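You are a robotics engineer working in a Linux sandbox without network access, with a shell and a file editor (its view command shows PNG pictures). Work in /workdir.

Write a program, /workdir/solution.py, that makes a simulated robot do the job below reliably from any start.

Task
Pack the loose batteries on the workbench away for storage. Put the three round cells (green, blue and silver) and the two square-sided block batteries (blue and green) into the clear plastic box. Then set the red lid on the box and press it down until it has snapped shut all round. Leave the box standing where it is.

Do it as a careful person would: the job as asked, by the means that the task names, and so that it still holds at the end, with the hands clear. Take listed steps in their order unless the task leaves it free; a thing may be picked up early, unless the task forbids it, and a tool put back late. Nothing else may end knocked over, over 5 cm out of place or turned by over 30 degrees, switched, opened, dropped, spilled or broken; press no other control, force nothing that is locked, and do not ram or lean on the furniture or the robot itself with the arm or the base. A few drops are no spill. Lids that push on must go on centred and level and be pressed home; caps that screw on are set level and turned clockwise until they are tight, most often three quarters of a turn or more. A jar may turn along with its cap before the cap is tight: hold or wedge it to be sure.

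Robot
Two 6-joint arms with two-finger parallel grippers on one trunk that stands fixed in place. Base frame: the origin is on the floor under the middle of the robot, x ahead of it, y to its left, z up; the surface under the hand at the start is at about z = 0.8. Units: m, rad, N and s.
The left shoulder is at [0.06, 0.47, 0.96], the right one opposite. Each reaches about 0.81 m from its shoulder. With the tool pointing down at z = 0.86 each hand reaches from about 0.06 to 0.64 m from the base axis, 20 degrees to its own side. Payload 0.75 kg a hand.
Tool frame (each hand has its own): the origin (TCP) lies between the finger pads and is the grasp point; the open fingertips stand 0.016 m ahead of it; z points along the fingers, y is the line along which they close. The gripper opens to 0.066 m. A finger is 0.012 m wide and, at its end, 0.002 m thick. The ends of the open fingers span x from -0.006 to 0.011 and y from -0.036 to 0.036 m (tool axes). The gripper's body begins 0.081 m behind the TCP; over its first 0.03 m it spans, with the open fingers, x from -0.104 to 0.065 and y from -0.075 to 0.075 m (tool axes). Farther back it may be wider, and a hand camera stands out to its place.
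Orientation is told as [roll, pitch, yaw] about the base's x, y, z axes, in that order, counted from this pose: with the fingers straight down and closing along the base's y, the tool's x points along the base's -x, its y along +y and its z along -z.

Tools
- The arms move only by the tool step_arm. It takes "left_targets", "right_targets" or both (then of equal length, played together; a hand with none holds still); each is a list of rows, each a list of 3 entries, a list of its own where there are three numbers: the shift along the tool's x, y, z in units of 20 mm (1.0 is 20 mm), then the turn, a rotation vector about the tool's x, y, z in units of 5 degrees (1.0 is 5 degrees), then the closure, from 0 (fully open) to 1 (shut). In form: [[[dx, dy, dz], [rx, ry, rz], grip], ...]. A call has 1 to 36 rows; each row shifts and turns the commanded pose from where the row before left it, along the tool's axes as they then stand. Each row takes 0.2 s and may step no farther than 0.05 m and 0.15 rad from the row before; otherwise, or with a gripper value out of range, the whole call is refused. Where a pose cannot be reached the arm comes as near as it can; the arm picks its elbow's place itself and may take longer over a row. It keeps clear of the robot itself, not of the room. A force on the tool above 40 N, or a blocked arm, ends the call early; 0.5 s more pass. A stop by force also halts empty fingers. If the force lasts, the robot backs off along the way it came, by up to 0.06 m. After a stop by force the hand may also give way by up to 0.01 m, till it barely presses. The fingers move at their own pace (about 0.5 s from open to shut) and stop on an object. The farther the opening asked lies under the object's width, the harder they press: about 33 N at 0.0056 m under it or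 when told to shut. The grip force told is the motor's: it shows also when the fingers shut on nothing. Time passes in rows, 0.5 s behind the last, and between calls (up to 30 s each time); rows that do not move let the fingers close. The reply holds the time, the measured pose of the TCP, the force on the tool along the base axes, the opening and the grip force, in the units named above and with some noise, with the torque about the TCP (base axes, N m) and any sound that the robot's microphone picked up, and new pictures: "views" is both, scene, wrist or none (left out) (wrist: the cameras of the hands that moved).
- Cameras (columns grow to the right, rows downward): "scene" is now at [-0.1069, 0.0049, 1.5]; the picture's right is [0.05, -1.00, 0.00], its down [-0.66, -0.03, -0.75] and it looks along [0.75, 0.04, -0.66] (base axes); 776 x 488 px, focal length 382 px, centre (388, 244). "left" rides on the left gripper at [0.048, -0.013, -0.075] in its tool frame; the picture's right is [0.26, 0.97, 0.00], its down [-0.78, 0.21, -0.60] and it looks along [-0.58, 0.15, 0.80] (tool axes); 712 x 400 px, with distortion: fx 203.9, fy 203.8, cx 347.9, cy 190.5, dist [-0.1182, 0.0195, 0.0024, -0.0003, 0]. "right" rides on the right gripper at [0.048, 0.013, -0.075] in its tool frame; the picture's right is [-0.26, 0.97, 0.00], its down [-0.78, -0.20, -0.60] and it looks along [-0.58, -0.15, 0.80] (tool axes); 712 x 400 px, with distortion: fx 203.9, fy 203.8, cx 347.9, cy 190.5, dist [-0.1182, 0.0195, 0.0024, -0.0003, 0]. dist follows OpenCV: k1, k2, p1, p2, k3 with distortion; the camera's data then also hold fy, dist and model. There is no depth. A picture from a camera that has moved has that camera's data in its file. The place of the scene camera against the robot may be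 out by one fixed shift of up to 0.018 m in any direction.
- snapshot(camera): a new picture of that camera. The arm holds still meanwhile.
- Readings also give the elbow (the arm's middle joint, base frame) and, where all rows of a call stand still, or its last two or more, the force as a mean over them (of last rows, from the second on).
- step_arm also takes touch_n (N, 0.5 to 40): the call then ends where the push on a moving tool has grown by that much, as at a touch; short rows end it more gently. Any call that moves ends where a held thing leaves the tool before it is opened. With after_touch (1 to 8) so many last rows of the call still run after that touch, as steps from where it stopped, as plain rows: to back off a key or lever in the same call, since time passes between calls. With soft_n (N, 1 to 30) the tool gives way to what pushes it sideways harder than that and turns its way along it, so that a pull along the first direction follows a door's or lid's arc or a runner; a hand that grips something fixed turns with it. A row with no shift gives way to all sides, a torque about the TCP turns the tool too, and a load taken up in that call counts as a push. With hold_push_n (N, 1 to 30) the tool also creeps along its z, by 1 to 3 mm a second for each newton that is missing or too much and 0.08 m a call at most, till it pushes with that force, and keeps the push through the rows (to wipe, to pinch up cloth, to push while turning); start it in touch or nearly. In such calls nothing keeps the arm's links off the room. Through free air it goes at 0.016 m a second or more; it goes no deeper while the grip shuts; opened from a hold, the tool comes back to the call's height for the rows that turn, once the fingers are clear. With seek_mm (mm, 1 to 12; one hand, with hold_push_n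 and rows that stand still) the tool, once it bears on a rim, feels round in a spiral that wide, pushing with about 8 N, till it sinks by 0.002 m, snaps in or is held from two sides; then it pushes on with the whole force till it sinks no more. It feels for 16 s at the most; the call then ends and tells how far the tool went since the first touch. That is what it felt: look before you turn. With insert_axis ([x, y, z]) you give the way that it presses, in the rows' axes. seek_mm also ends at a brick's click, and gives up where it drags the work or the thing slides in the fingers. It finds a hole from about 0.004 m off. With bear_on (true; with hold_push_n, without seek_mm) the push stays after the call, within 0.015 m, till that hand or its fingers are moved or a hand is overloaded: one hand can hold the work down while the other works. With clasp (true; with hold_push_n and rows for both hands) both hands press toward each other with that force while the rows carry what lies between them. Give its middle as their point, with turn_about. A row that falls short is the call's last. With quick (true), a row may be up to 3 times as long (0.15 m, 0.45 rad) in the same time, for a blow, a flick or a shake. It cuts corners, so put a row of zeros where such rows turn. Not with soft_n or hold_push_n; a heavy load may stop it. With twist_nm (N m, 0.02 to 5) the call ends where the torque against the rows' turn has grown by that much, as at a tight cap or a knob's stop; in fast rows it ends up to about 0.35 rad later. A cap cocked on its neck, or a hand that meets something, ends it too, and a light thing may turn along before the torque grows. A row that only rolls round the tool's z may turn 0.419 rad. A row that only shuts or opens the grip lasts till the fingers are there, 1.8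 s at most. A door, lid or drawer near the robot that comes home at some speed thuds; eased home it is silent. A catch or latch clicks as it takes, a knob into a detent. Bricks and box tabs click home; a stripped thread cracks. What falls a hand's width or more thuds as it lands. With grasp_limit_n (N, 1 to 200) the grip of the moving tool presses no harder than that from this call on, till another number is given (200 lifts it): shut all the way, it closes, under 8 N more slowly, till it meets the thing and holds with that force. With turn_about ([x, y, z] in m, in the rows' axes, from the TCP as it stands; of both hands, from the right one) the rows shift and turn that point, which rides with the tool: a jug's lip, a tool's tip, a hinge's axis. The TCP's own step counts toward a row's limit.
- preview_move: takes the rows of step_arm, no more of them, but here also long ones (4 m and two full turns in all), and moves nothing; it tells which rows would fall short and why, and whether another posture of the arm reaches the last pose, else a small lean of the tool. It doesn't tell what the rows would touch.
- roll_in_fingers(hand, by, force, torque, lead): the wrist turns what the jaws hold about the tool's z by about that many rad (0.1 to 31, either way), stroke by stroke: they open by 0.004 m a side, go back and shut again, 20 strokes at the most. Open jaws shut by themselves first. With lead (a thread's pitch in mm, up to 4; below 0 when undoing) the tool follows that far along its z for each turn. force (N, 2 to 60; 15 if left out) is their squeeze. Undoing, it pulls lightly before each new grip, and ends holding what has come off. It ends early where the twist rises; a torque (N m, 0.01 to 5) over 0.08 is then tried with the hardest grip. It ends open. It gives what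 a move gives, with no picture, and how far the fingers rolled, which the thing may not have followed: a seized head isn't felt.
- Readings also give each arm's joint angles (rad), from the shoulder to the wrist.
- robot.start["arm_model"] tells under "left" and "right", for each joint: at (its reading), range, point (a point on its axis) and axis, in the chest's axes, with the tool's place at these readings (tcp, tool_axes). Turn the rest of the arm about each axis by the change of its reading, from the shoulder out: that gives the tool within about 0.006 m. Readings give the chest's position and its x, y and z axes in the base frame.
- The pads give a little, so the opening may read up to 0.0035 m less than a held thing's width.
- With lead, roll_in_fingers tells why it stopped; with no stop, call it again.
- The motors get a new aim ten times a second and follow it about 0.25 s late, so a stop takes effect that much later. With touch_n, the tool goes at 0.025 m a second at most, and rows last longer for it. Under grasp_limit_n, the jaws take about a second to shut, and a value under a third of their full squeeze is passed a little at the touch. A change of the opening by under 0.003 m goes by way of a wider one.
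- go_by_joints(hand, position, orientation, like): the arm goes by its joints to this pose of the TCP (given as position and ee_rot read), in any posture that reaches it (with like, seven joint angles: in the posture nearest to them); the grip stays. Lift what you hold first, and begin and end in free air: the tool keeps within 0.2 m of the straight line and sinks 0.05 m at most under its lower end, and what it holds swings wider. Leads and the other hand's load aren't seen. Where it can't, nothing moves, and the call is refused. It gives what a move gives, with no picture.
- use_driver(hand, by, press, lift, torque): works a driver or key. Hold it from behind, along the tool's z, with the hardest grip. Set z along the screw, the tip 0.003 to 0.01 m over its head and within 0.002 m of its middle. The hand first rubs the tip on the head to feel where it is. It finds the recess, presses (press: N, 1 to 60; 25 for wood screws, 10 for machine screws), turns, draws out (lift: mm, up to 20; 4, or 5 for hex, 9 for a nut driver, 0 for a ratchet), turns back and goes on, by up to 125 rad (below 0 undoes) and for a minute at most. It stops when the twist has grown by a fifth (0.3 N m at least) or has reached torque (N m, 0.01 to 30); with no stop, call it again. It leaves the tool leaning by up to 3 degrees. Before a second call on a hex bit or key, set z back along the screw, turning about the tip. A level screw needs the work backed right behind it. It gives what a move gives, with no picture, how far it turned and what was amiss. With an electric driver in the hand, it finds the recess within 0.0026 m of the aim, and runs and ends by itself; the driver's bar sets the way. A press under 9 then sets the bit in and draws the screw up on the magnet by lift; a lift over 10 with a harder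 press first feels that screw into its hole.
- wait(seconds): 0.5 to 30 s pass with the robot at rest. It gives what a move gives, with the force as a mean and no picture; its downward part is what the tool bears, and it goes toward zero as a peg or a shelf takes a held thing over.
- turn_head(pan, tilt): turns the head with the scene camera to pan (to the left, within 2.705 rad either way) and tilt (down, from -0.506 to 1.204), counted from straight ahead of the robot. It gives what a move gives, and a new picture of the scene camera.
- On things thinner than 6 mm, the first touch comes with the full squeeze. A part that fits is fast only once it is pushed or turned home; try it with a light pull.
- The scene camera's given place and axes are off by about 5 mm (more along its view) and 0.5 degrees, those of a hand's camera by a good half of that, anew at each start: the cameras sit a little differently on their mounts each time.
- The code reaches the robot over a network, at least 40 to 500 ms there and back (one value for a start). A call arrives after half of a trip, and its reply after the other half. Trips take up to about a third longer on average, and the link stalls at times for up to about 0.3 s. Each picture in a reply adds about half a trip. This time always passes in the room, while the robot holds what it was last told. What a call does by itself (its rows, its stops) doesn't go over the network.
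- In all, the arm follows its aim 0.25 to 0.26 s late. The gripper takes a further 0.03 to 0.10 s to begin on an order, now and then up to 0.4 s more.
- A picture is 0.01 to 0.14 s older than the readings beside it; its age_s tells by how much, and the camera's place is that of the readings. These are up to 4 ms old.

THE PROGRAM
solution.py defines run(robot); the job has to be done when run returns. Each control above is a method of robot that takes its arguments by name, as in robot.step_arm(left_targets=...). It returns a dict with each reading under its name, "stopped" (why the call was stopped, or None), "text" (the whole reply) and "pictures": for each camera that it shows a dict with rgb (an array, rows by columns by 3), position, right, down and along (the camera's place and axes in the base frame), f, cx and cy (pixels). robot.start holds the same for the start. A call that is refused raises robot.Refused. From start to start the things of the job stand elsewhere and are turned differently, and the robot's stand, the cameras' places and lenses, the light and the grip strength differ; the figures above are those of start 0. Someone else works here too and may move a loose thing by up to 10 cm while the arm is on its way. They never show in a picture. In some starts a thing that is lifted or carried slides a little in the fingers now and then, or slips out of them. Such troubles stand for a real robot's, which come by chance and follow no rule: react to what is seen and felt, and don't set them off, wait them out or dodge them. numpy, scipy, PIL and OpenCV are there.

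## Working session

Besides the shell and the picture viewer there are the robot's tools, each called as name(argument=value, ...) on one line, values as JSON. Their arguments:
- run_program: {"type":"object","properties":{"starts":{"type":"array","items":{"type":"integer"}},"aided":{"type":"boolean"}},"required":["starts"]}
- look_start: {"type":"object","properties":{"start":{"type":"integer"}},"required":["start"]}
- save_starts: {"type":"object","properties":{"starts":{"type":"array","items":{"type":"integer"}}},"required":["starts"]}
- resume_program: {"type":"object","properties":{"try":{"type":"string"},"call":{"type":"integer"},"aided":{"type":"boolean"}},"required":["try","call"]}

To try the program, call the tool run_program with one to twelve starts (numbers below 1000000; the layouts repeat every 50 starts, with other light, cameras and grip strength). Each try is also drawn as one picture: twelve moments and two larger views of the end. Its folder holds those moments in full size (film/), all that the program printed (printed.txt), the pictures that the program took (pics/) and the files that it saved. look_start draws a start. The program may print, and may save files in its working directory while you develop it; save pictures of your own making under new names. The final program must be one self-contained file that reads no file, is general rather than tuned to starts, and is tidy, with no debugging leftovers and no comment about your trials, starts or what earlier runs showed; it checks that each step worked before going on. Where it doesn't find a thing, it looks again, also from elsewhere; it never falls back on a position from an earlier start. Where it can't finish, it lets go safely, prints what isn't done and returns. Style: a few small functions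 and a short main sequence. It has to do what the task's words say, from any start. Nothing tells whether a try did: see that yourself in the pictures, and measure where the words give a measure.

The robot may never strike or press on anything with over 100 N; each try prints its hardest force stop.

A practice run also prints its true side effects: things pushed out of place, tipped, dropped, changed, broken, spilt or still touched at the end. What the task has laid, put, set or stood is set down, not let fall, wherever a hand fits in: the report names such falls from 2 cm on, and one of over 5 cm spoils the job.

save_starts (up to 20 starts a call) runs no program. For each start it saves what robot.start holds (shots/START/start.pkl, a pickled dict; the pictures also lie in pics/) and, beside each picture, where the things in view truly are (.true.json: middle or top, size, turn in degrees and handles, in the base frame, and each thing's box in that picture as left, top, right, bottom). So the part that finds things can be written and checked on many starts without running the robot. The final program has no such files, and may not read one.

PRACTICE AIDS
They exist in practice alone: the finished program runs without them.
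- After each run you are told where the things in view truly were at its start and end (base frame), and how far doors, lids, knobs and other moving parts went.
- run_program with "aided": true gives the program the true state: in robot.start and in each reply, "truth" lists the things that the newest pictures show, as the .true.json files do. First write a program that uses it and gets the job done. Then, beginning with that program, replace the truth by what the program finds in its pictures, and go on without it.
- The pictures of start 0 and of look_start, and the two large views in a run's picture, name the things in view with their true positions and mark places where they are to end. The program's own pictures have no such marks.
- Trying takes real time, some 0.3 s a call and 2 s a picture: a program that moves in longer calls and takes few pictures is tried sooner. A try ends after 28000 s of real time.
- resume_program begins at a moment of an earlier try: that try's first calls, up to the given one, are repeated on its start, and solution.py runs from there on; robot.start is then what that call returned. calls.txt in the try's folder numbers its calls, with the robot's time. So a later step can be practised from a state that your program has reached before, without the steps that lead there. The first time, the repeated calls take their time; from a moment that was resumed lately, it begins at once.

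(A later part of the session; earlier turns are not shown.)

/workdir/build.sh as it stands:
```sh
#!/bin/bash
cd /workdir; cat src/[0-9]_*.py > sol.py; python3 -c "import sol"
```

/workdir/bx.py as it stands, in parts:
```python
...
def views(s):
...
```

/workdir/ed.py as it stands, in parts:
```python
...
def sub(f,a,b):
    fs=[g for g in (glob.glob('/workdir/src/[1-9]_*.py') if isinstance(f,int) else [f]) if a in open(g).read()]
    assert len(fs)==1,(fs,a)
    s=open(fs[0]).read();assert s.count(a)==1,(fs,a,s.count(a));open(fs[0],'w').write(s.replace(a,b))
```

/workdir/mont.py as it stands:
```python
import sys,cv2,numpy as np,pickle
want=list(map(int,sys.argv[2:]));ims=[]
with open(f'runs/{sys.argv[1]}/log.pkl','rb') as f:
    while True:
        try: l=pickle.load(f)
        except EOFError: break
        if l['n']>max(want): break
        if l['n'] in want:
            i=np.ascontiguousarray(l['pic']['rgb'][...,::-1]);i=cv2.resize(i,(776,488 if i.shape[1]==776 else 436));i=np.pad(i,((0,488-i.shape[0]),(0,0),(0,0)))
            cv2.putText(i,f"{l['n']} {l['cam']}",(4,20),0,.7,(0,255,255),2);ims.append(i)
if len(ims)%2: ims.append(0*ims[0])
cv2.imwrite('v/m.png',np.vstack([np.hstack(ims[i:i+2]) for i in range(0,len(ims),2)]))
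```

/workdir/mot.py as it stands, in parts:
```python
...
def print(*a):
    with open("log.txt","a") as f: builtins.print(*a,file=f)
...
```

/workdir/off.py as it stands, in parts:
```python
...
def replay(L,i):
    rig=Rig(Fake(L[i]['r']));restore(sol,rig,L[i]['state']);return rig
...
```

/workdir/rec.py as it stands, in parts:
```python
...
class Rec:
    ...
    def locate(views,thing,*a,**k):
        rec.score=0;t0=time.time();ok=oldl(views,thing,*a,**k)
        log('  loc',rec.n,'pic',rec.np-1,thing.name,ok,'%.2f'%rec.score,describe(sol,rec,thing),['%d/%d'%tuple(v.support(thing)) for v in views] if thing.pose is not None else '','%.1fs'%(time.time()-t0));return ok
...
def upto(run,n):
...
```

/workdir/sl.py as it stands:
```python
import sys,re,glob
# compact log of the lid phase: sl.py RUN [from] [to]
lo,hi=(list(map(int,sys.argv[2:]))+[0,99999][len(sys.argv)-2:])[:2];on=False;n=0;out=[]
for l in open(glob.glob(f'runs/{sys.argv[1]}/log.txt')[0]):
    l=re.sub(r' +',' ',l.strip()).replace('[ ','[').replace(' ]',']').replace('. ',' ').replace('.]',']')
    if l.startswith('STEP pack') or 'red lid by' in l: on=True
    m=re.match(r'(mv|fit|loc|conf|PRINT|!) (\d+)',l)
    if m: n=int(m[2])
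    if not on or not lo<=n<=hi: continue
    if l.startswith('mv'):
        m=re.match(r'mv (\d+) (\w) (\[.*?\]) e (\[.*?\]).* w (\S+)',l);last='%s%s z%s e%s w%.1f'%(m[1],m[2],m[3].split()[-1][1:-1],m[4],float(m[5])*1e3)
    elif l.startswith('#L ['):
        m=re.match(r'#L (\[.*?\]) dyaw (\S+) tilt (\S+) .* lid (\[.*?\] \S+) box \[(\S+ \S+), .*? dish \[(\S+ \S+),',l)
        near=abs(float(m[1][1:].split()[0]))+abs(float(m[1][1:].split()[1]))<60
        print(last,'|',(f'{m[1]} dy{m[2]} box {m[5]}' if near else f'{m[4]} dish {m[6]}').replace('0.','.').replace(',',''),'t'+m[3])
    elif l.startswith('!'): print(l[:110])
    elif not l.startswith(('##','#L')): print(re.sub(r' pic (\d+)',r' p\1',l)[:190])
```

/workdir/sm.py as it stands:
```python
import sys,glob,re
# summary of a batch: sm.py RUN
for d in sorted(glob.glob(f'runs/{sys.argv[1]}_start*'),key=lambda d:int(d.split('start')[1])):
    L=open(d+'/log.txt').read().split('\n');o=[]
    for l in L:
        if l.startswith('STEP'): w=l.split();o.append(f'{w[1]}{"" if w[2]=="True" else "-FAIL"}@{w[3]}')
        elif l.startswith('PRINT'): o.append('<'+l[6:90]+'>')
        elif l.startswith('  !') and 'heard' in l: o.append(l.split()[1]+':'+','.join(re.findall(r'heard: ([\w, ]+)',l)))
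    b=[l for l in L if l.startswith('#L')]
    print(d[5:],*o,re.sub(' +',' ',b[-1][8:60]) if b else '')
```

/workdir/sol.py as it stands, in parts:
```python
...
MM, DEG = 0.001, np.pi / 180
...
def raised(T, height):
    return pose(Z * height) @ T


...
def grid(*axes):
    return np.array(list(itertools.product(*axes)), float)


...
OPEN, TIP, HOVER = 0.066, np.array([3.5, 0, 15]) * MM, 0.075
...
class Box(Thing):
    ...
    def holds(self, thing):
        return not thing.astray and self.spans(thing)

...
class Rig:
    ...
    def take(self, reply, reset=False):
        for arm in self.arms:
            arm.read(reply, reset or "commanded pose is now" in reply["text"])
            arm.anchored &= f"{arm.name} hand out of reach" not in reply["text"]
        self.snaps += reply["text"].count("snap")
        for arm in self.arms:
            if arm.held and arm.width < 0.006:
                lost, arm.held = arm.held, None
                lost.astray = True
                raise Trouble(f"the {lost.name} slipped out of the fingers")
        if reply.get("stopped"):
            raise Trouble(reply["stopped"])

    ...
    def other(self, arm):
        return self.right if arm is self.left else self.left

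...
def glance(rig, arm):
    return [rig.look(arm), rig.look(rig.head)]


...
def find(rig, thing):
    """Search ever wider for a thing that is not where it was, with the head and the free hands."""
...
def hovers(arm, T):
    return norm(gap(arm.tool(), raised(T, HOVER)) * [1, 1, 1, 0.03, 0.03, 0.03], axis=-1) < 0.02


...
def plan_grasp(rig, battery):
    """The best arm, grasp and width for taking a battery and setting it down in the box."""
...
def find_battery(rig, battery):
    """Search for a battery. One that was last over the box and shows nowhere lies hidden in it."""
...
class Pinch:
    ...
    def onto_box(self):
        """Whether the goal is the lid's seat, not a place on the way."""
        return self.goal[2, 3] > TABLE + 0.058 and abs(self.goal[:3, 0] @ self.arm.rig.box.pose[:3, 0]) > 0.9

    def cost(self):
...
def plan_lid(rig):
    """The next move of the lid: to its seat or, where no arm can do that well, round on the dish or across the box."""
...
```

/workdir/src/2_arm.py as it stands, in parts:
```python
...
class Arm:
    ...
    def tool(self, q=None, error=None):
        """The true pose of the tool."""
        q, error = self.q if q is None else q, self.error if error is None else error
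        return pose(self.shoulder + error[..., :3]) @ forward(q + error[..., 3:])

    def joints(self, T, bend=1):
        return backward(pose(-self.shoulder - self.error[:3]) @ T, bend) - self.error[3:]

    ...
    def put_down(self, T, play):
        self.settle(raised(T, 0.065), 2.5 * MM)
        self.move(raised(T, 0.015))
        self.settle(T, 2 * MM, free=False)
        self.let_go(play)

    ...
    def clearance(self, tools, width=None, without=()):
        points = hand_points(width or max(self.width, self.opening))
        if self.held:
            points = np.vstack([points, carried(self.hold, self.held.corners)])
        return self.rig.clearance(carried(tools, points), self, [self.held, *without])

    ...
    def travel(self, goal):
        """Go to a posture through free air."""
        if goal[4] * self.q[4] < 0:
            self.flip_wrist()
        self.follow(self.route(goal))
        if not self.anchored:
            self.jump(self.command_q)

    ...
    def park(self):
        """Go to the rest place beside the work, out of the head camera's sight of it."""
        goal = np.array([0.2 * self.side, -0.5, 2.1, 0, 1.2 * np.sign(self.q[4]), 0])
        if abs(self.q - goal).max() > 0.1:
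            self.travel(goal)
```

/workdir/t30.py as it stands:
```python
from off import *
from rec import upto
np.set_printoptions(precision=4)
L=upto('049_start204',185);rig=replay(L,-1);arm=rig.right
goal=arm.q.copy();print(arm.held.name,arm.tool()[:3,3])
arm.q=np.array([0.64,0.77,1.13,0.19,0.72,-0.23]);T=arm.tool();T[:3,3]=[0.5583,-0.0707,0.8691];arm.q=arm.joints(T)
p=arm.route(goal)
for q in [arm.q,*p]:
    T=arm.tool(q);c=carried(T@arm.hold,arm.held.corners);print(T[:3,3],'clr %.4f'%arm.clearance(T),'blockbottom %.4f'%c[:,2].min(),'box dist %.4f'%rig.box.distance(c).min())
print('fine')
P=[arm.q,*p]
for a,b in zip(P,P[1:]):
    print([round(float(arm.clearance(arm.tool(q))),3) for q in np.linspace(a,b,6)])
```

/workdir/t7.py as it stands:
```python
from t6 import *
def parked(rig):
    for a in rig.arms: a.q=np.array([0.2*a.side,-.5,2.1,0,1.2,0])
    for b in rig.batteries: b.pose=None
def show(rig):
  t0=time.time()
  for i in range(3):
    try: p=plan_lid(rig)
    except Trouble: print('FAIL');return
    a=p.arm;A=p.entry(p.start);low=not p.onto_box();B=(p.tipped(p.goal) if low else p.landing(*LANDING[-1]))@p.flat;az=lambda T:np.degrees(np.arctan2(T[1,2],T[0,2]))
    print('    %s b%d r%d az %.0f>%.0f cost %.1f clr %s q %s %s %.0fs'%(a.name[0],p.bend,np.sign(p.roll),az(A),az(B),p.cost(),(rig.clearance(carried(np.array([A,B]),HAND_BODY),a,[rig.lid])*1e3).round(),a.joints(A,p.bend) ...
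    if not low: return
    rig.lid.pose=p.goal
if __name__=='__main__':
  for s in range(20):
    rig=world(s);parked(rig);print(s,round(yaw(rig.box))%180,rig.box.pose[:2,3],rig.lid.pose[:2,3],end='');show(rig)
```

View /workdir/v/m.png

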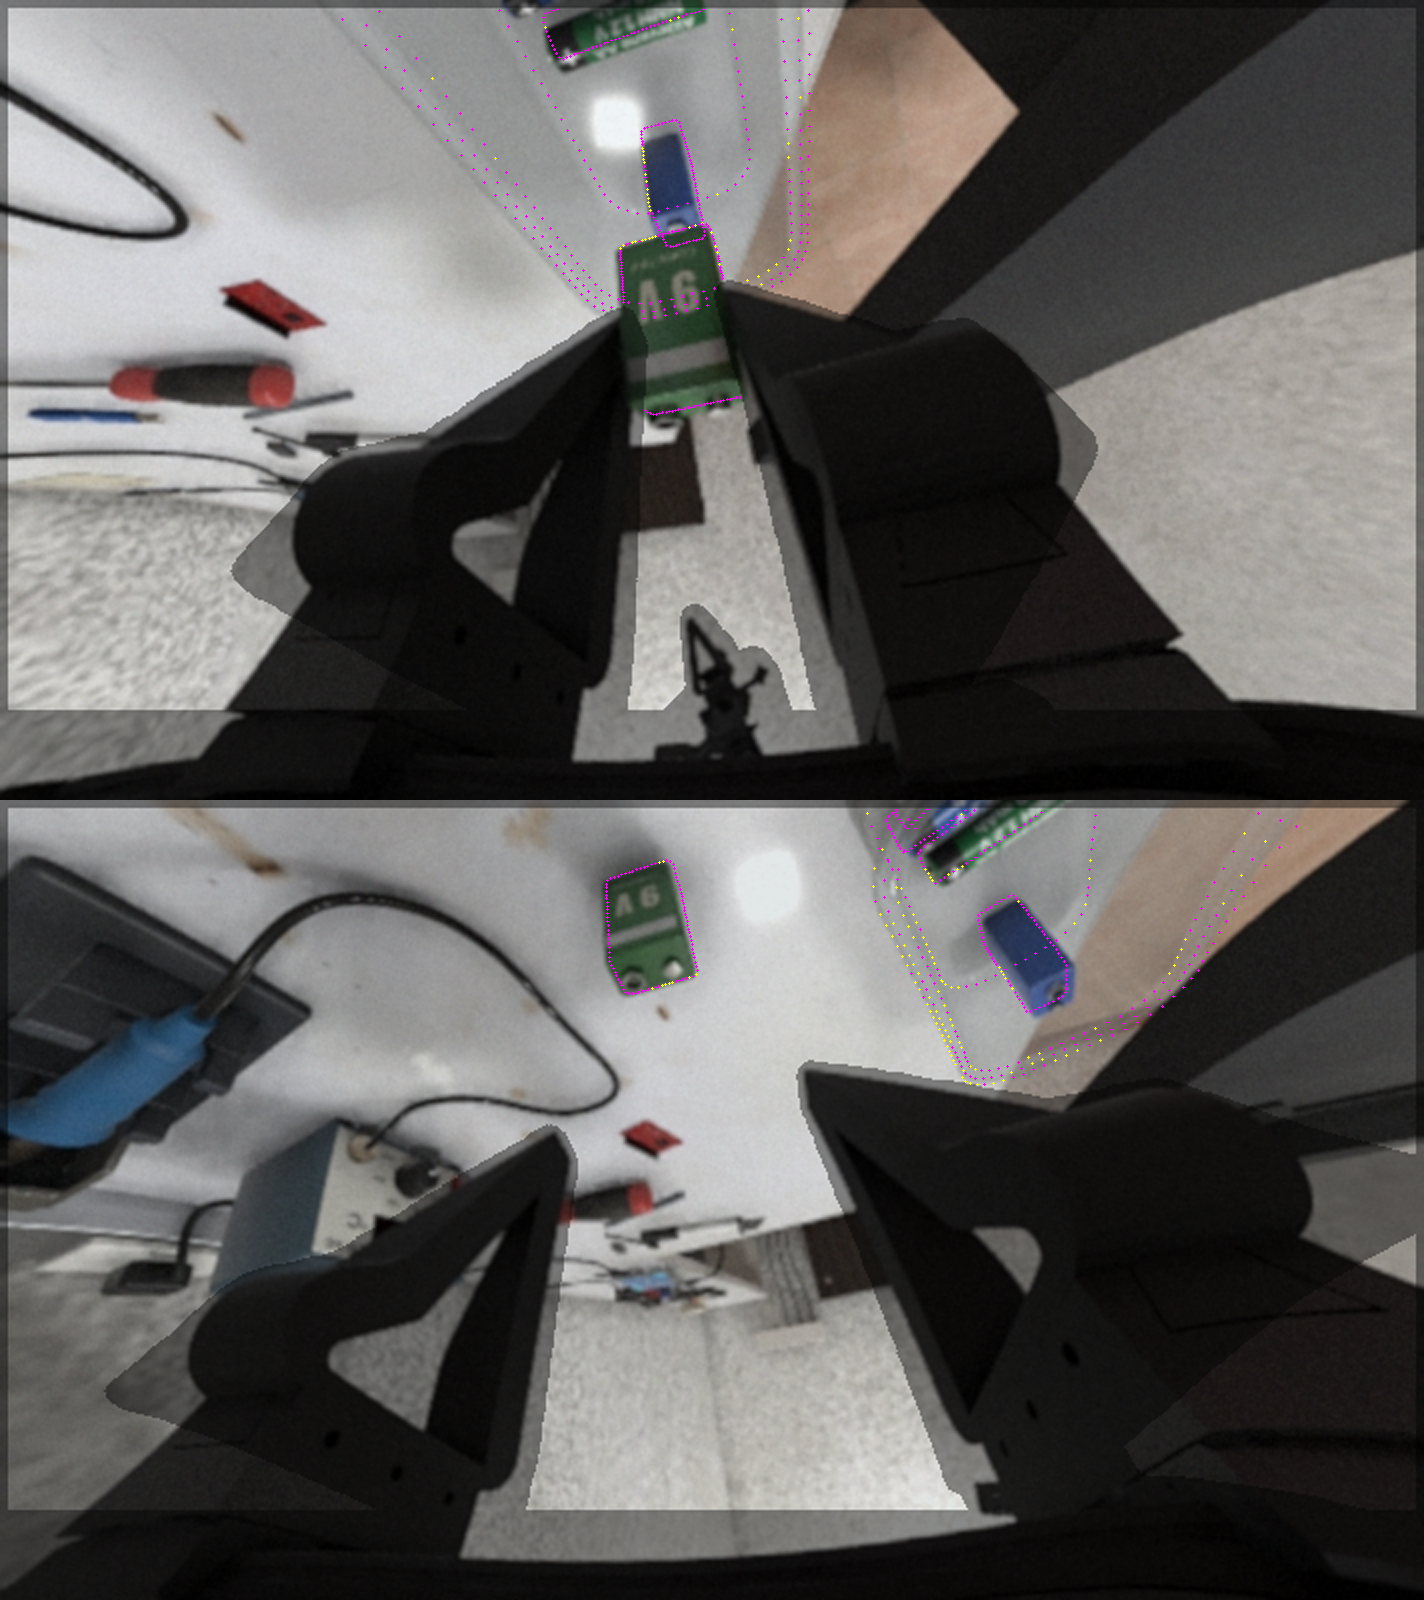

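```bash
cd /workdir && cp -r src src_bak3 && cat ed.py && cat > e1.py <<'E'
from ed import sub
sub(0,'''        """A free path to a posture, kept as low as can be. From a tight spot it need only get no tighter."""
        count = 2 + int(max(abs(goal - self.q) * [5, 5, 4, 2, 2, 1]) / 0.25)
        direct = self.q + np.outer(np.r_[0, 0, np.linspace(0, 1, count), 1, 1, 1], goal - self.q)
        tools, arch = self.tool(direct), np.r_[1 / 3, 2 / 3, np.ones(count), 2 / 3, 1 / 3, 0]
        for room, lift in grid((0.015, self.clearance(tools[0]) - 0.005), np.arange(0, 0.25, 0.015)):
''','''        """A free path to a posture: up, across and down. From a tight spot it need only get no tighter.

        The rise slows toward its top, so that the trailing arm has got there before it goes across.
        """
        count = 2 + int(max(abs(goal - self.q) * [5, 5, 4, 2, 2, 1]) / 0.25)
        direct = self.q + np.outer(np.r_[0, 0, 0, 0, np.linspace(0, 1, count), 1, 1, 1], goal - self.q)
        tools, arch = self.tool(direct), np.r_[0.35, 0.7, 0.94, 0.97, np.ones(count), 0.8, 0.4, 0]
        for room, lift in grid((0.04, 0.02, self.clearance(tools[0]) - 0.005), np.arange(0, 0.25, 0.015)):
''')
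sub(0,'''            if self.clearance(self.tool(path[2:-3])).min() > room:
                return path[3 * (rise[0] == 0):''','''            if self.clearance(self.tool(path[4:-3])).min() > room:
                return path[5 * (rise[0] == 0):''')
sub(0,'''    """Bring a hand over a battery, looking and planning anew until it lies under that hand, and lift it."""
    for looks in range(5):
        if battery.astray:
            find_battery(rig, battery)
        if rig.box.holds(battery):
            return None
        arm, grasp, width = plan_grasp(rig, battery)
        if looks and hovers(arm, grasp):
''','''    """Bring a hand over a battery, looking and planning anew until it is seen to lie still, and lift it."""
    before = None
    for _ in range(5):
        if battery.astray:
            find_battery(rig, battery)
        if rig.box.holds(battery):
            return None
        arm, grasp, width = plan_grasp(rig, battery)
        arm.opening = OPEN
        hover(arm, grasp)
        if battery.stays(before):
''')
sub(0,'''        rig.other(arm).park()
        arm.opening = OPEN
        arm.travel(arm.joints(raised(grasp, HOVER)))
        locate(glance(rig, arm), battery)
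''','''        before = battery.pose
        locate(glance(rig, arm), battery)
''')
sub(0,'''    """Bring the held battery over the box, looking and planning anew until the box stands under it, and set it down."""
    battery, width = arm.held, arm.width + MM
    for looks in range(5):
''','''    """Bring the held battery over the box, looking and planning anew until that stands still, and set it down."""
    battery, width, before = arm.held, arm.width + MM, None
    for _ in range(5):
''')
sub(0,'''        if looks and hovers(arm, place):
            return arm.put_down(place, 0.006)
        arm.travel(arm.joints(raised(place, HOVER)))
        track_box''','''        hover(arm, place)
        if rig.box.stays(before):
            return arm.put_down(place, 0.006)
        before = rig.box.pose
        track_box''')
sub(0,'''def effort(arm, tools):''','''def hover(arm, T):
    arm.rig.other(arm).park()
    if not hovers(arm, T):
        arm.travel(arm.joints(raised(T, HOVER)))


def effort(arm, tools):''')
sub(0,'''    def beside(self, local):''','''    def stays(self, before):
        """Whether it is still where it was seen before."""
        return before is not None and norm((self.pose - before)[:3, 3]) < 0.01

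    def beside(self, local):''')
sub(0,'''    if not locate(views, box, reach=0.15):
        find(rig, box)''','''    if not (locate(views, box, reach=0.15) or locate(views[-1:], box, reach=0.15)):
        find(rig, box)''')
E
python3 e1.py && ./build.sh && python3 t30.py | head -22
```

```text
import glob
def sub(f,a,b):
    fs=[g for g in (glob.glob('/workdir/src/[1-9]_*.py') if isinstance(f,int) else [f]) if a in open(g).read()]
    assert len(fs)==1,(fs,a)
    s=open(fs[0]).read();assert s.count(a)==1,(fs,a,s.count(a));open(fs[0],'w').write(s.replace(a,b))
green block [0.3786 0.0662 0.9223]
[ 0.5583 -0.0707  0.8691] clr 0.0357 blockbottom 0.8297 box dist 0.0856
[ 0.5575 -0.0695  0.8956] clr 0.0623 blockbottom 0.8563 box dist 0.0842
[ 0.5567 -0.0682  0.9221] clr 0.0858 blockbottom 0.8829 box dist 0.0861
[ 0.5562 -0.0674  0.9403] clr 0.0918 blockbottom 0.9011 box dist 0.0918
[ 0.5561 -0.0673  0.9426] clr 0.0928 blockbottom 0.9033 box dist 0.0928
[ 0.5561 -0.0672  0.9448] clr 0.0938 blockbottom 0.9056 box dist 0.0938
[ 0.5301 -0.0401  0.9451] clr 0.0651 blockbottom 0.9058 box dist 0.0651
[ 0.5023 -0.0147  0.9454] clr 0.0474 blockbottom 0.9059 box dist 0.0474
[0.473  0.009  0.9455] clr 0.0470 blockbottom 0.9061 box dist 0.0470
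[0.4423 0.0307 0.9456] clr 0.0505 blockbottom 0.9062 box dist 0.0505
[0.4102 0.0504 0.9455] clr 0.0491 blockbottom 0.9062 box dist 0.0491
[0.377  0.0679 0.9452] clr 0.0480 blockbottom 0.9059 box dist 0.0480
[0.3773 0.0675 0.9406] clr 0.0437 blockbottom 0.9013 box dist 0.0437
[0.378  0.0669 0.9315] clr 0.0354 blockbottom 0.8922 box dist 0.0354
[0.3786 0.0662 0.9223] clr 0.0276 blockbottom 0.8830 box dist 0.0276
fine
[0.036, 0.041, 0.046, 0.052, 0.057, 0.062]
[0.062, 0.068, 0.073, 0.078, 0.084, 0.086]
[0.086, 0.087, 0.088, 0.089, 0.09, 0.092]
[0.092, 0.092, 0.092, 0.092, 0.093, 0.093]
[0.093, 0.093, 0.093, 0.093, 0.094, 0.094]
```

```bash
cd /workdir && cat sl2.py drv_drop.py; python3 sl2.py 049_start213 236 300 | cut -c1-220
```

```text
import sys,subprocess,re
# even more compact lid log
o=subprocess.run(['python3','sl.py',*sys.argv[1:]],capture_output=True,text=True).stdout.split('\n');prev=None
for i,l in enumerate(o):
    if l.startswith('conf') : continue
    if re.search(r' w3[56]\.\d ',l) and re.search(r' w3[56]\.\d ',o[i+1]): continue
    l=re.sub(r"\[0\.\d+ -?0\.\d+ 0\.\d+\] ",'',l);l=l.replace("', '"," ").replace("'",'').replace('red ','').replace('clear ','');l=re.sub(r' dish \S+ \S+','',l)
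    print(l[:150])
from drv_full import *
def run(robot):
    rec=hook(robot);st={'n':0};om=sol.move_lid;op=sol.plan_lid
    def key(): return int(round(rec.T['clear spares box']['yaw']))%180
    def plan(rig):
        p=op(rig);log('PRINT',rec.n,'PLAN a%.0f %s b%d c%.1f %s'%(p.angle/sol.DEG,p.arm.name[0],p.bend,p.cost(),'seat' if p.onto_box() else 'cross' if p.goal[2,3]>.86 else 'dish'));return p
    def move_lid(rig):
        st['n']+=1
        if st['n']>1: return om(rig)
        k=st['mode']
        if k<0:
            goal=rig.lid.pose.copy();goal[:3,3]=[goal[0,3]+(0,-.02,.02)[-k-1],goal[1,3]-.17,.8159];goal=goal@sol.spin(sol.Z,(0,1.3,.5)[-k-1])
            p=sol.best_pinch(rig,rig.lid.pose,goal)[1];sol.take_lid(rig,p);p.arm.follow(p.arm.joints(p.passage(),p.bend));p.arm.put_down(p.tipped(p.goal)@p.flat,sol.OPEN)
        else:
            p=min((sol.best_pinch(rig,rig.lid.pose,T) for T in sol.seat(rig)@sol.spin(sol.Z,np.array([0,60,90,120])*sol.DEG)),key=lambda x:x[0])[1]
            sol.take_lid(rig,p);p.arm.follow(p.arm.joints(p.passage()[:k+1],p.bend));p.arm.held=None;p.arm.grip(.04);p.arm.move(p.arm.tool()@sol.pose(-.03*sol.Z),free=False)
        rec.snapshot(camera='scene');t=rec.T['lid'];log('PRINT',rec.n,'DROP',k,t['centre'],t['tilt']);rig.lid.astray=True
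        raise sol.Trouble('x')
    opk=sol.pack
    def pack(rig):
        if 'mode' not in st:
            M={9:0,54:4,112:-1,4:8,154:12,99:8,117:-2,90:15,171:6,147:-3,35:10,109:5};st['mode']=M[min(M,key=lambda k:abs(k-key()))]
        opk(rig)
    sol.pack=pack;sol.plan_lid=plan;sol.move_lid=move_lid
    sol.run(rec)
237r z.9322 e[-0 -0.1 -0] w39.6 | [.348 -.178 .853] -81.0 t13
PRINT 240 DROP 5 [0.348, -0.178, 0.853] 13
PRINT 240 cover: x
loc 243 p64 lid True 0.53 yaw 90.3 tilt 0.0 ERR [1.3 1.4 -3.1] -8.7 tt 13 [36/71] 0.5s
fit 243 p64 lid by [-1 0 2] [13 1 9] yaw 99.4 tilt 13.2 ERR [-0.1 1.8 -1.5] 0.4 tt 13 s0.75
loc 243 p64 box True 0.41 yaw 109.7 tilt 0.0 ERR [-2.4 1.5 -0.2] 0.7 tt 0 [168/272] 0.9s
PRINT 243 PLAN a28 l b1 c5.6 seat
fit 249 p66 lid by [0.4 0 2.5] [-0.3 0.3 0.4] yaw 99.7 tilt 13.0 ERR [0.3 1.8 1] 0.7 tt 13 [81/181]
258l z.881 e[1.6 2.9 -10.3] w0.0 | [.347 -.187 .853] -86.0 t14
260l z.8803 e[-0.7 0.2 -0.7] w0.0 | [.346 -.187 .853] -86.0 t14
262l z.8801 e[0 0.2 -0.2] w0.0 | [.346 -.187 .853] -86.0 t14
PRINT 263 cover: the fingers missed the lid
264l z.8792 e[-0.3 0.4 -0.9] w11.8 | [.346 -.187 .853] -86.0 t14
loc 278 p73 lid True 0.41 yaw 84.6 tilt 0.0 ERR [-1 4.5 -3.1] -9.4 tt 14 [23/251 37/261 25/71] 3.3s
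fit 278 p73 lid by [0 -2 2] [13 1 10] yaw 95.0 tilt 13.4 ERR [-1 2.2 -0.7] 1.0 tt 14 s0.62
loc 278 p73 box True 0.23 yaw 91.3 tilt 0.0 ERR [-2.5 2.1 -0.2] 0.3 tt 0 [0/5 58/215 159/272] 5.5s
PRINT 278 PLAN a28 l b-1 c5.9 seat
fit 287 p75 lid by [1 -0.2 0] [0.3 0 0.1] yaw 95.1 tilt 13.8 ERR [-0 2 -0.6] 1.1 tt 14 [137/206]
PRINT 298 cover: the fingers missed the lid
```

```bash
cd /workdir && grep -E '^#L|PRINT' runs/049_start213/log.txt | awk '/DROP/{f=1} f' | head -8 | cut -c1-200; awk '{ if (($1=="mv") && $2>=244 && $2<=264) print }' runs/049_start213/log.txt | cut -c1-190; python3 mont.py 049_start213 243 247 249 253 255 257 259
```

```text
PRINT 240 DROP 5 [0.348, -0.178, 0.853] 13
PRINT 240 cover: x
PRINT 243 PLAN a28 l b1 c5.6 seat
#L  [-147.1   -0.9   23. ] dyaw 2.0 tilt 14 [0.823, 0.882] lid [0.347, -0.187, 0.853] -86.0 box [0.341, -0.04, 0.83] 92.0 0 dish [0.36, -0.24, 0.821]
#L  [-147.1    0.1   23. ] dyaw 2.0 tilt 14 [0.823, 0.882] lid [0.346, -0.187, 0.853] -86.0 box [0.341, -0.04, 0.83] 92.0 0 dish [0.36, -0.24, 0.821]
#L  [-147.1    0.1   23. ] dyaw 2.0 tilt 14 [0.823, 0.882] lid [0.346, -0.187, 0.853] -86.0 box [0.341, -0.04, 0.83] 92.0 0 dish [0.36, -0.24, 0.821]
PRINT 263 cover: the fingers missed the red lid
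#L  [-146.1   -2.5   23. ] dyaw 3.0 tilt 14 [0.823, 0.882] lid [0.346, -0.187, 0.853] -86.0 box [0.341, -0.041, 0.83] 91.0 0 dish [0.36, -0.24, 0.821]
    mv 244 l [ 0.3848 -0.072   0.9639] e [ 0.  -0.1  0.9] [ 0.1 -0.4 -0.4] q [-0.79  0.78  1.01 -1.05  1.09 -0.19] F [-4.8, 3.1, -2.9] w 0.0359 t 496.1
    mv 247 l [ 0.3851 -0.0705  0.8964] e [ 0.3  1.4 -1.5] [0.1 0.  0.1] q [-0.78  0.86  1.09 -1.13  1.02 -0.03] F [12.7, -11.0, -2.5] w 0.0359 t 499.7
    mv 250 l [ 0.3817 -0.083   0.8866] e [1.7 0.4 4.7] [-0.5  0.   0.2] q [-0.8   0.89  1.07 -1.16  0.99 -0.02] F [4.6, -2.8, -0.4] w 0.0355 t 502.7
    mv 251 l [ 0.3812 -0.0833  0.8871] e [1.2 0.1 5.2] [-0.2 -0.2  0. ] q [-0.81  0.89  1.06 -1.15  0.99 -0.02] F [-13.1, 12.0, 0.7] w 0.0359 t 503.9
    mv 252 l [ 0.3814 -0.0838  0.8867] e [ 1.4 -0.5  4.8] [-0.4  0.1  0.2] q [-0.81  0.9   1.06 -1.16  0.99 -0.02] F [2.6, -1.4, 1.4] w 0.0355 t 505.1
    mv 253 l [ 0.3814 -0.0839  0.8867] e [ 1.4 -0.6  4.8] [-0.5 -0.   0.1] q [-0.8   0.9   1.06 -1.16  0.99 -0.02] F [5.1, -4.2, 1.8] w 0.0355 t 506.2
    mv 254 l [ 0.3814 -0.0841  0.8867] e [ 1.4 -0.8  4.8] [-0.5 -0.   0.1] q [-0.81  0.9   1.06 -1.16  0.99 -0.02] F [6.5, -5.0, 1.9] w 0.0355 t 507.4
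    mv 255 l [ 0.3832 -0.0945  0.8858] e [ 7.9  0.8 11.7] [-1.3 -0.2  0.8] q [-0.82  0.92  1.02 -1.17  0.97 -0.03] F [13.4, -10.1, 4.7] w 0.0348 t 509.2
    mv 256 l [ 0.3824 -0.0945  0.8858] e [ 7.1  0.8 11.7] [-1.4 -0.1  0.9] q [-0.82  0.92  1.02 -1.17  0.97 -0.03] F [15.5, -11.6, 5.1] w 0.0348 t 510.8
    mv 257 l [ 0.3813 -0.0947  0.8859] e [-1.1 -0.2  0.1] [ 0.  -0.2 -0.2] q [-0.82  0.92  1.03 -1.17  0.97 -0.03] F [-4.0, 4.7, 0.9] w 0.0 t 513.2
    mv 258 l [ 0.379  -0.0962  0.881 ] e [  1.6   2.9 -10.3] [0.8 0.7 0.2] q [-0.81  0.95  1.05 -1.32  1.    0.01] F [12.1, -8.9, -5.1] w 0.0 t 515.6
    mv 260 l [ 0.3783 -0.096   0.8803] e [-0.7  0.2 -0.7] [-0.1 -0.2 -0.1] q [-0.81  0.95  1.05 -1.32  1.    0.02] F [8.9, -8.2, -0.7] w 0.0 t 518.1
    mv 262 l [ 0.3783 -0.0958  0.8801] e [ 0.   0.2 -0.2] [ 0.  0. -0.] q [-0.81  0.95  1.05 -1.32  1.    0.02] F [7.5, -8.1, -1.2] w 0.0 t 519.8
    mv 264 l [ 0.378  -0.0954  0.8792] e [-0.3  0.4 -0.9] [-0.  0. -0.] q [-0.81  0.95  1.06 -1.32  1.    0.02] F [5.4, -4.1, -0.5] w 0.0118 t 522.1
```

View /workdir/v/m.png

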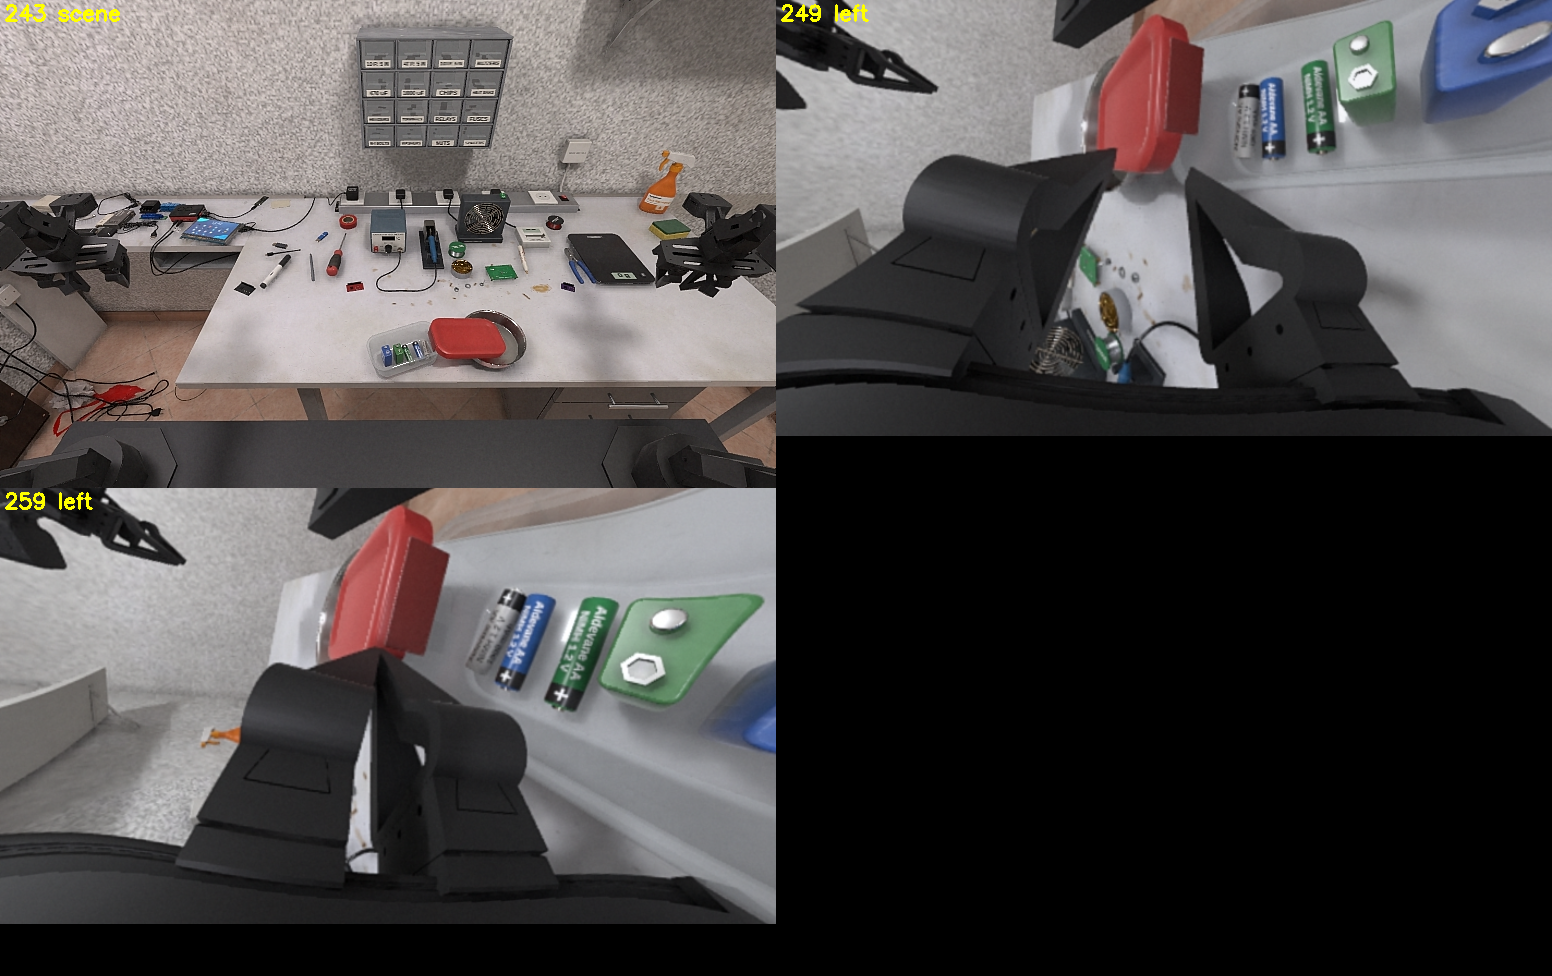

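```bash
cd /workdir && for d in runs/0{3[5-9],4[0-9]}_*; do [ -f $d/printed.txt ] && grep -q "STEP survey" $d/log.txt 2>/dev/null && echo "$(basename $d) $(grep -E 'slipped|left the tool|missed' $d/printed.txt | sed -e 's/ out of the fingers//' -e 's/the fingers //' | cut -c1-50 | head -4 | tr '\n' ';')"; done > /tmp/slips.txt; wc -l /tmp/slips.txt; grep -c slipped /tmp/slips.txt; grep -oE 'the [a-z]+ [a-z]+ slipped' /tmp/slips.txt | sort | uniq -c; grep -E 'lid|cover' /tmp/slips.txt | grep -v ^049 | cut -c1-200; grep -E 'slipped.*slipped' /tmp/slips.txt | cut -c1-200; awk '/slipped/{print $1}' /tmp/slips.txt | sed 's/.*start//' | sort -n | tr '\n' ' '
```

```text
69 /tmp/slips.txt
11
      1 the blue block slipped
      3 the green block slipped
      3 the green cell slipped
      5 the red lid slipped
      1 the silver cell slipped
035_start2 cover: the red lid slipped;cover: missed the red lid;cover: missed the red lid;cover: the red lid slipped;
037_start0 cover: missed the red lid;cover: missed the red lid;cover: missed the red lid;
037_start4 cover: missed the red lid;cover: missed the red lid;cover: missed the red lid;
045_start7 cover: missed the red lid;cover: missed the red lid;
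046_start52 cover: stopped in row 7 (right hand): the held thi;cover: the red lid slipped;
047_start64 cover: missed the red lid;cover: missed the red lid;
047_start67 cover: missed the red lid;
048_start102 pack: missed the silver cell;cover: stopped in row 4 (right hand): the held thi;
035_start2 cover: the red lid slipped;cover: missed the red lid;cover: missed the red lid;cover: the red lid slipped;
049_start158 pack: the green cell slipped;cover: the red lid slipped;
2 17 52 57 63 64 151 156 157 158 167 
```

```bash
cd /workdir && python3 sm.py 048 | grep start102 | cut -c1-400; for a in "048_start102 stopped" "049_start158 lid.slipped" "049_start167 lid.slipped" "049_start169 stopped" "046_start52 stopped"; do set -- $a; n=$(grep -E "^PRINT .*$2" runs/$1/log.txt | head -1 | cut -d' ' -f2); echo "== $1 $n"; python3 sl2.py $1 $((n-9)) $((n+2)) | cut -c1-140; done
```

```text
048_start102 survey@59 <70 pack: the fingers missed the silver cell> pack@239 <260 PLAN a12 r b1 c8.9 seat> <276 cover: stopped in row 4 (right hand): the held thing left the tool; the commande> <304 PLAN a12 r b1 c10.6 seat> cover@391 394:snap press@423 rest@423 [ 0. 0. 29.] dyaw 0.0 tilt 0 [0.851, 0.868] lid [0.
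== 048_start102 276
fit 267 p63 lid by [-0.2 -1.6 1.2] yaw 90.2 tilt 0.5 ERR 0.2 tt 0 [107/189]
272r z.8527 e[1.3 -1 0.3] w36.0 | [.41 -.19 .85] -9.0 t0
274r z.8528 e[1.2 0 0.1] w20.1 | [.411 -.192 .852] -9.0 t2
! 276 step_arm stopped in row 4 (right hand): the held thing left the tool; the commanded pose is now the meas
PRINT 276 cover: stopped in row 4 (right hand): the held thing left the tool; the commanded pose is now the measuone
277r z.857 e[0.5 -0.8 -0.5] w17.9 | [.412 -.187 .85] -93.0 t0

== 049_start158 498
fit 491 p125 lid by [0 0 -0] [-0 -0 -0] yaw 89.2 tilt 4.6 ERR [4.4 1.8 -0] 0.2 tt 4 s0.60
492l z.8919 ew15.7 | [21 3 53] dy-1.0 box .373 -.02 t4
494l z.8834 e[-0.1 -0.3 0.6] w15.7 | [21 2 45] dy-1.0 box .373 -.02 t4
496l z.8827 e[-1.2 -1 -0] w15.7 | [15 1 45] dy-1.0 box .373 -.02 t4
! 498 step_arm stopped in row 11 (left hand): the held thing left the tool; the commanded pose is now the meas
PRINT 498 cover: the lid slipped out of the fingers

== 049_start167 310
fit 305 p85 lid by [0 -18 37] [21 20 5] yaw 171.1 tilt 22.4 ERR [0.5 -6.8 -3.4] 0.1 tt 29 s0.49
306r z.9378 e[0.3 -1 -0.7] w16.7 | [.409 -.235 .924] -15.0 t12
308r z.8878 e[-0.3 -0.4 -0.7] w16.7 | [.408 -.235 .875] -15.0 t12
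! 310 step_arm stopped in row 4 (right hand): the held thing left the tool; the commanded pose is now the meas
PRINT 310 cover: the lid slipped out of the fingers

== 049_start169 274
fit 265 p68 lid by [-3.8 0.7 5.5] [-1 0.8 -1.2] yaw 57.4 tilt 4.8 ERR [0.3 0.4 -1.6] 0.4 tt 6 [107/194]
270r z.8657 e[1.3 -0.2 0.5] w35.8 | [.384 -.065 .867] -123.0 t6
272r z.8652 e[0.1 0.2 -0.5] w20.5 | [.382 -.063 .876] -12.0 t11
! 274 step_arm stopped in row 4 (right hand): the held thing left the tool; the commanded pose is now the meas
PRINT 274 cover: stopped in row 4 (right hand): the held thing left the tool; the commanded pose is now the measuone
275r z.8686 ew30.5 | [.382 -.057 .868] -117.0 t6

== 046_start52 225
fit 216 p54 lid by [-0.6 -1.3 -1.5] [-0.4 -0.5 -0.3] yaw 89.6 tilt 0.9 ERR [-3.1 -0.7 -1.7] -0.4 tt 0 [101/218]
221r z.8512 e[0.5 0.2 -0.1] w36.0 | [.41 -.19 .85] -9.0 t0
223r z.8514 ew29.9 | [.41 -.189 .852] -9.0 t1
! 225 step_arm stopped in row 7 (right hand): the held thing left the tool; the commanded pose is now the meas
PRINT 225 cover: stopped in row 7 (right hand): the held thing left the tool; the commanded pose is now the measuone
226r z.8608 e[0.1 -0.9 -1.9] w29.0 | [.408 -.183 .85] -87.0 t0
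```

```bash
cd /workdir && cat t27.py; python3 - <<'E'
import pickle,cv2,numpy as np
from rec import upto
ims=[]
for r,n in (('049_start153',248),('049_start156',320),('049_start158',290),('049_start151',277)):
    l=[l for l in upto(r,n) if l['cam']=='scene'][-1];ims.append(cv2.resize(l['pic']['rgb'][270:450,320:560,::-1],None,fx=2.5,fy=2.5,interpolation=cv2.INTER_CUBIC))
cv2.imwrite('v/m.png',np.vstack([np.hstack(ims[:2]),np.hstack(ims[2:])]))
E
awk '{ if (($1=="mv"||$1=="!") && $2>=268 && $2<=275) print }' runs/049_start153/log.txt | cut -c1-190; python3 sl2.py 049_start158 286 446 | grep -E '^fit|PRINT' | cut -c1-120
```

```text
from t25 import *
for s in map(int,sys.argv[1:]):
    rig=rand(s);print(s,round(yaw(rig.box))%180,rig.box.pose[:2,3],rig.lid.pose[:2,3])
    for i in range(3):
        try: p=plan_lid(rig)
        except Trouble: print('FAIL');break
        print('    a%.0f'%(p.angle/DEG),why(p),'BOX%.0f'%(gap(rig.box.pose,p.goal)[5]/DEG%180) if p.goal[2,3]>.86 else '')
        if p.onto_box(): break
        rig.lid.pose=p.goal
    mv 269 l [0.4408 0.4711 1.1421] e [-2.   0.4 -0.7] [0.3 0.1 0.1] q [-0.   -0.51  2.11  0.01  0.5  -0.01] F [-1.3, 0.4, -1.0] w 0.036 t 619.3
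    mv 272 l [0.2234 0.0109 0.9723] e [2.2 0.7 0.8] [ 0.1 -0.5 -0.1] q [-1.34  0.07  2.1  -1.72 -0.27 -3.05] F [0.7, -5.9, 1.4] w 0.036 t 634.0
fit 288 p75 lid by [2 -2 9] [7 13 6] yaw 87.5 tilt 14.5 ERR [4.8 1.8 -1] -0.5 tt 15 s0.81
fit 314 p80 lid by [-5 -1 10] [8 4 5] yaw 81.2 tilt 8.7 ERR [4.7 1.9 0.5] 0.2 tt 9 s0.78
fit 341 p85 lid by [1 -0 -1] [-0 -0 -0] yaw 84.9 tilt 8.4 ERR [4.1 1.1 -0.2] -0.1 tt 9 s0.78
fit 367 p90 lid by [0 0 0] [0 -1 -0] yaw 85.6 tilt 8.2 ERR [4 1.9 0.2] 0.6 tt 8 s0.78
fit 393 p95 lid by [-1 -0 -1] [-0 -4 -1] yaw 89.3 tilt 7.1 ERR [4.8 1.6 0.7] 0.3 tt 7 s0.80
fit 419 p100 lid by [1 -0 -0] [0 0 0] yaw 89.5 tilt 7.4 ERR [4.7 2 0.5] 0.5 tt 7 s0.82
fit 445 p105 lid by [0 -0 -0] [0 -0 -0] yaw 90.3 tilt 7.4 ERR [4.7 1.7 0.3] 0.3 tt 7 s0.82
PRINT 445 PLAN a52 l b1 c2.0 seat
```

View /workdir/v/m.png

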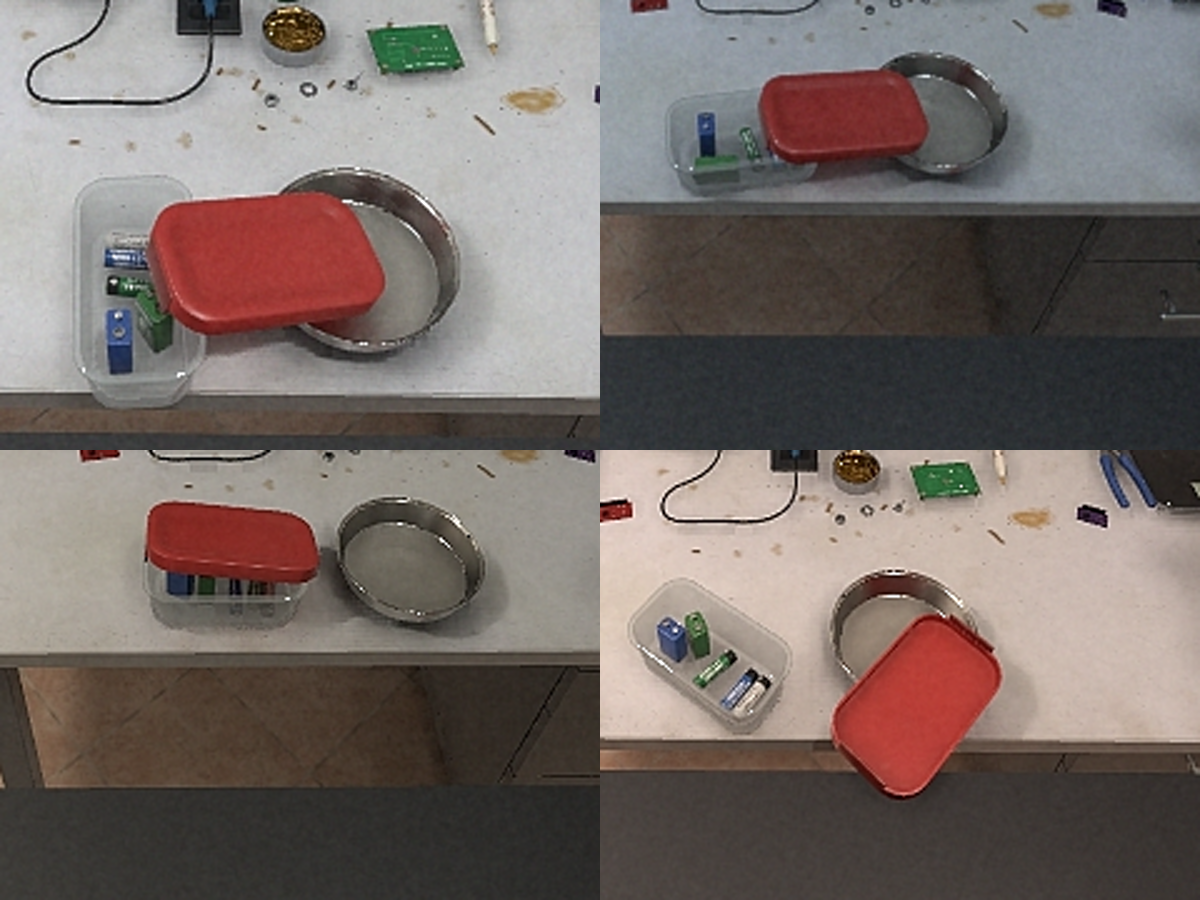

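```bash
cd /workdir && cat t25.py t23.py; cat > t32.py <<'E'
from t25 import *
from rec import upto
for r,n in (('049_start153',268),('049_start156',320),('049_start213',243),('049_start164',255),('049_start169',258),('049_start157',329),('049_start167',273)):
    L=upto(r,n+12);i=[k for k,l in enumerate(L) if l['n']>n][0];rig=replay(L,i)
    for a in rig.arms: a.q=np.array([0.2*a.side,-.5,2.1,0,1.2,0])
    t0=time.time()
    try: p=plan_lid(rig);print(r,'a%.0f'%(p.angle/DEG),'p%.0f'%(getattr(p,'pitch',0)/DEG),p.arm.name,p.bend,'%.1f'%p.cost(),(p.start@p.edge)[:3,3].round(3).tolist(),p.onto_box(),'%.0fs'%(time.time()-t0))
    except Trouble as e: print(r,e,time.time()-t0)
E
python3 t32.py
```

```text
from t24 import *
def why(p):
    arm, lid, box = p.arm, p.arm.rig.lid, p.arm.rig.box;rig=arm.rig
    last = (p.landing(*LANDING[-1]) if p.onto_box() else p.tipped(p.goal)) @ p.flat
    tools = np.array([p.entry(p.start, 0.03), p.entry(p.start), p.tipped(p.start) @ p.flat,*p.passage(), last, last @ pose(-0.03 * Z)])
    path = arm.joints(tools, p.bend);P=carried(tools, HAND_BODY);az=lambda T:np.arctan2(T[1,2],T[0,2])/DEG
    g={'tab':P[...,2]-TABLE+.006,'foot':outside(P[...,0]-.19,P[...,2]-.84),'dish':rig.dish.distance(P),'box':box.distance(P)};k=min(g,key=lambda k:g[k].min());i,j=np.unravel_index(g[k].argmin(),g[k].shape)
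    ends = tools[[1] if p.onto_box() else [1, -2]]
    return '%.1f %s b%d az %.0f>%.0f s%.1f j%.1f %s %.0f@%d%s f%.0f'%(p.cost(),arm.name[0],p.bend,az(tools[0]),az(last),strain(path).max(),abs(np.diff(path,axis=0)).max(),k,g[k].min()/MM,i,(HAND_BODY[j]/MM).round().astype(int),min(arm.clearance(ends, 0.018, [lid]).min(), box.beside(carried(inv(box.pose) @ ends, TIP[None])).min())/MM)
if __name__=='__main__':
  for s in map(int,sys.argv[1:]):
    rig=rand(s);print(s,round(yaw(rig.box))%180,rig.box.pose[:2,3],rig.lid.pose[:2,3])
    for t in (60,90,120):
        b=seat(rig)@spin(Z,t*DEG);print('  ',t,why(best_pinch(rig,rig.lid.pose,b)[1]),'|',why(best_pinch(rig,b,seat(rig))[1]))
from t7 import *
W=[world(s) for s in range(20)]
if 0:
    for w in W: print((np.round((w.box.pose-w.lid.pose)[:2,3]*1e3)).astype(int),round(yaw(w.box))%180,w.lid.pose[:2,3],end='; ')
    print()
for seed in range(int(sys.argv[1]),int(sys.argv[2])):
    rng=np.random.default_rng(seed);rig=world(0);parked(rig)
    L=np.array([rng.choice([.41,.36,.31]),rng.choice([-.24,-.19,-.14])]);rig.lid.pose[:2,3]=L;rig.dish.pose[:2,3]=L
    y=rng.uniform(0,180);rig.box.pose=pose([*(L+[rng.uniform(-.045,.005),rng.uniform(.18,.25)]),.8298],Z*y*DEG);out=[];tot=0
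    for i in range(3):
        try: p=plan_lid(rig)
        except Trouble: out.append('FAIL');tot=99;break
        a=p.arm;tot=max(tot,p.cost())
        if p.onto_box():
            B=p.landing(*LANDING[-1]);qs=np.array([a.joints(B@p.edge@spin(Z,d*DEG)@inv(p.edge)@p.flat,p.bend) for d in (0,7,-7)])
            out.append('a%.0f '%(p.angle/DEG)+'%s b%d cost %.1f margin %.2f clr %s'%(a.name[0],p.bend,p.cost(),np.minimum(qs-LIMITS[0],LIMITS[1]-qs).min(),(rig.clearance(carried(np.array([p.entry(p.start),B@p.flat]),HAND_BODY),a,[rig.lid])*1e3).round()));break
        out.append('a%.0f'%(p.angle/DEG)+'[%s b%d %.1f turn %.0f %s]'%(a.name[0],p.bend,p.cost(),gap(p.start,p.goal)[5]/DEG,'BOX%.0f'%(gap(rig.box.pose,p.goal)[5]/DEG%180) if p.goal[2,3]>.86 else ''));rig.lid.pose=p.goal
    print('%.1f'%tot,seed,L,rig.box.pose[:2,3],round(y),*out)
049_start153 a12 p0 left -1 13.0 [0.237, -0.007, 0.869] False 22s
049_start156 a28 p0 left 1 27.8 [0.414, -0.005, 0.857] True 20s
049_start213 a28 p0 left 1 5.6 [0.371, -0.093, 0.862] True 14s
049_start164 a60 p0 right -1 1.9 [0.314, -0.151, 0.859] True 1s
049_start169 a12 p0 right -1 5.5 [0.316, -0.112, 0.848] False 20s
049_start157 a44 p0 right 1 0.3 [0.395, -0.461, 0.81] False 13s
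049_start167 a44 p0 right 1 0.4 [0.435, -0.495, 0.807] False 14s
```

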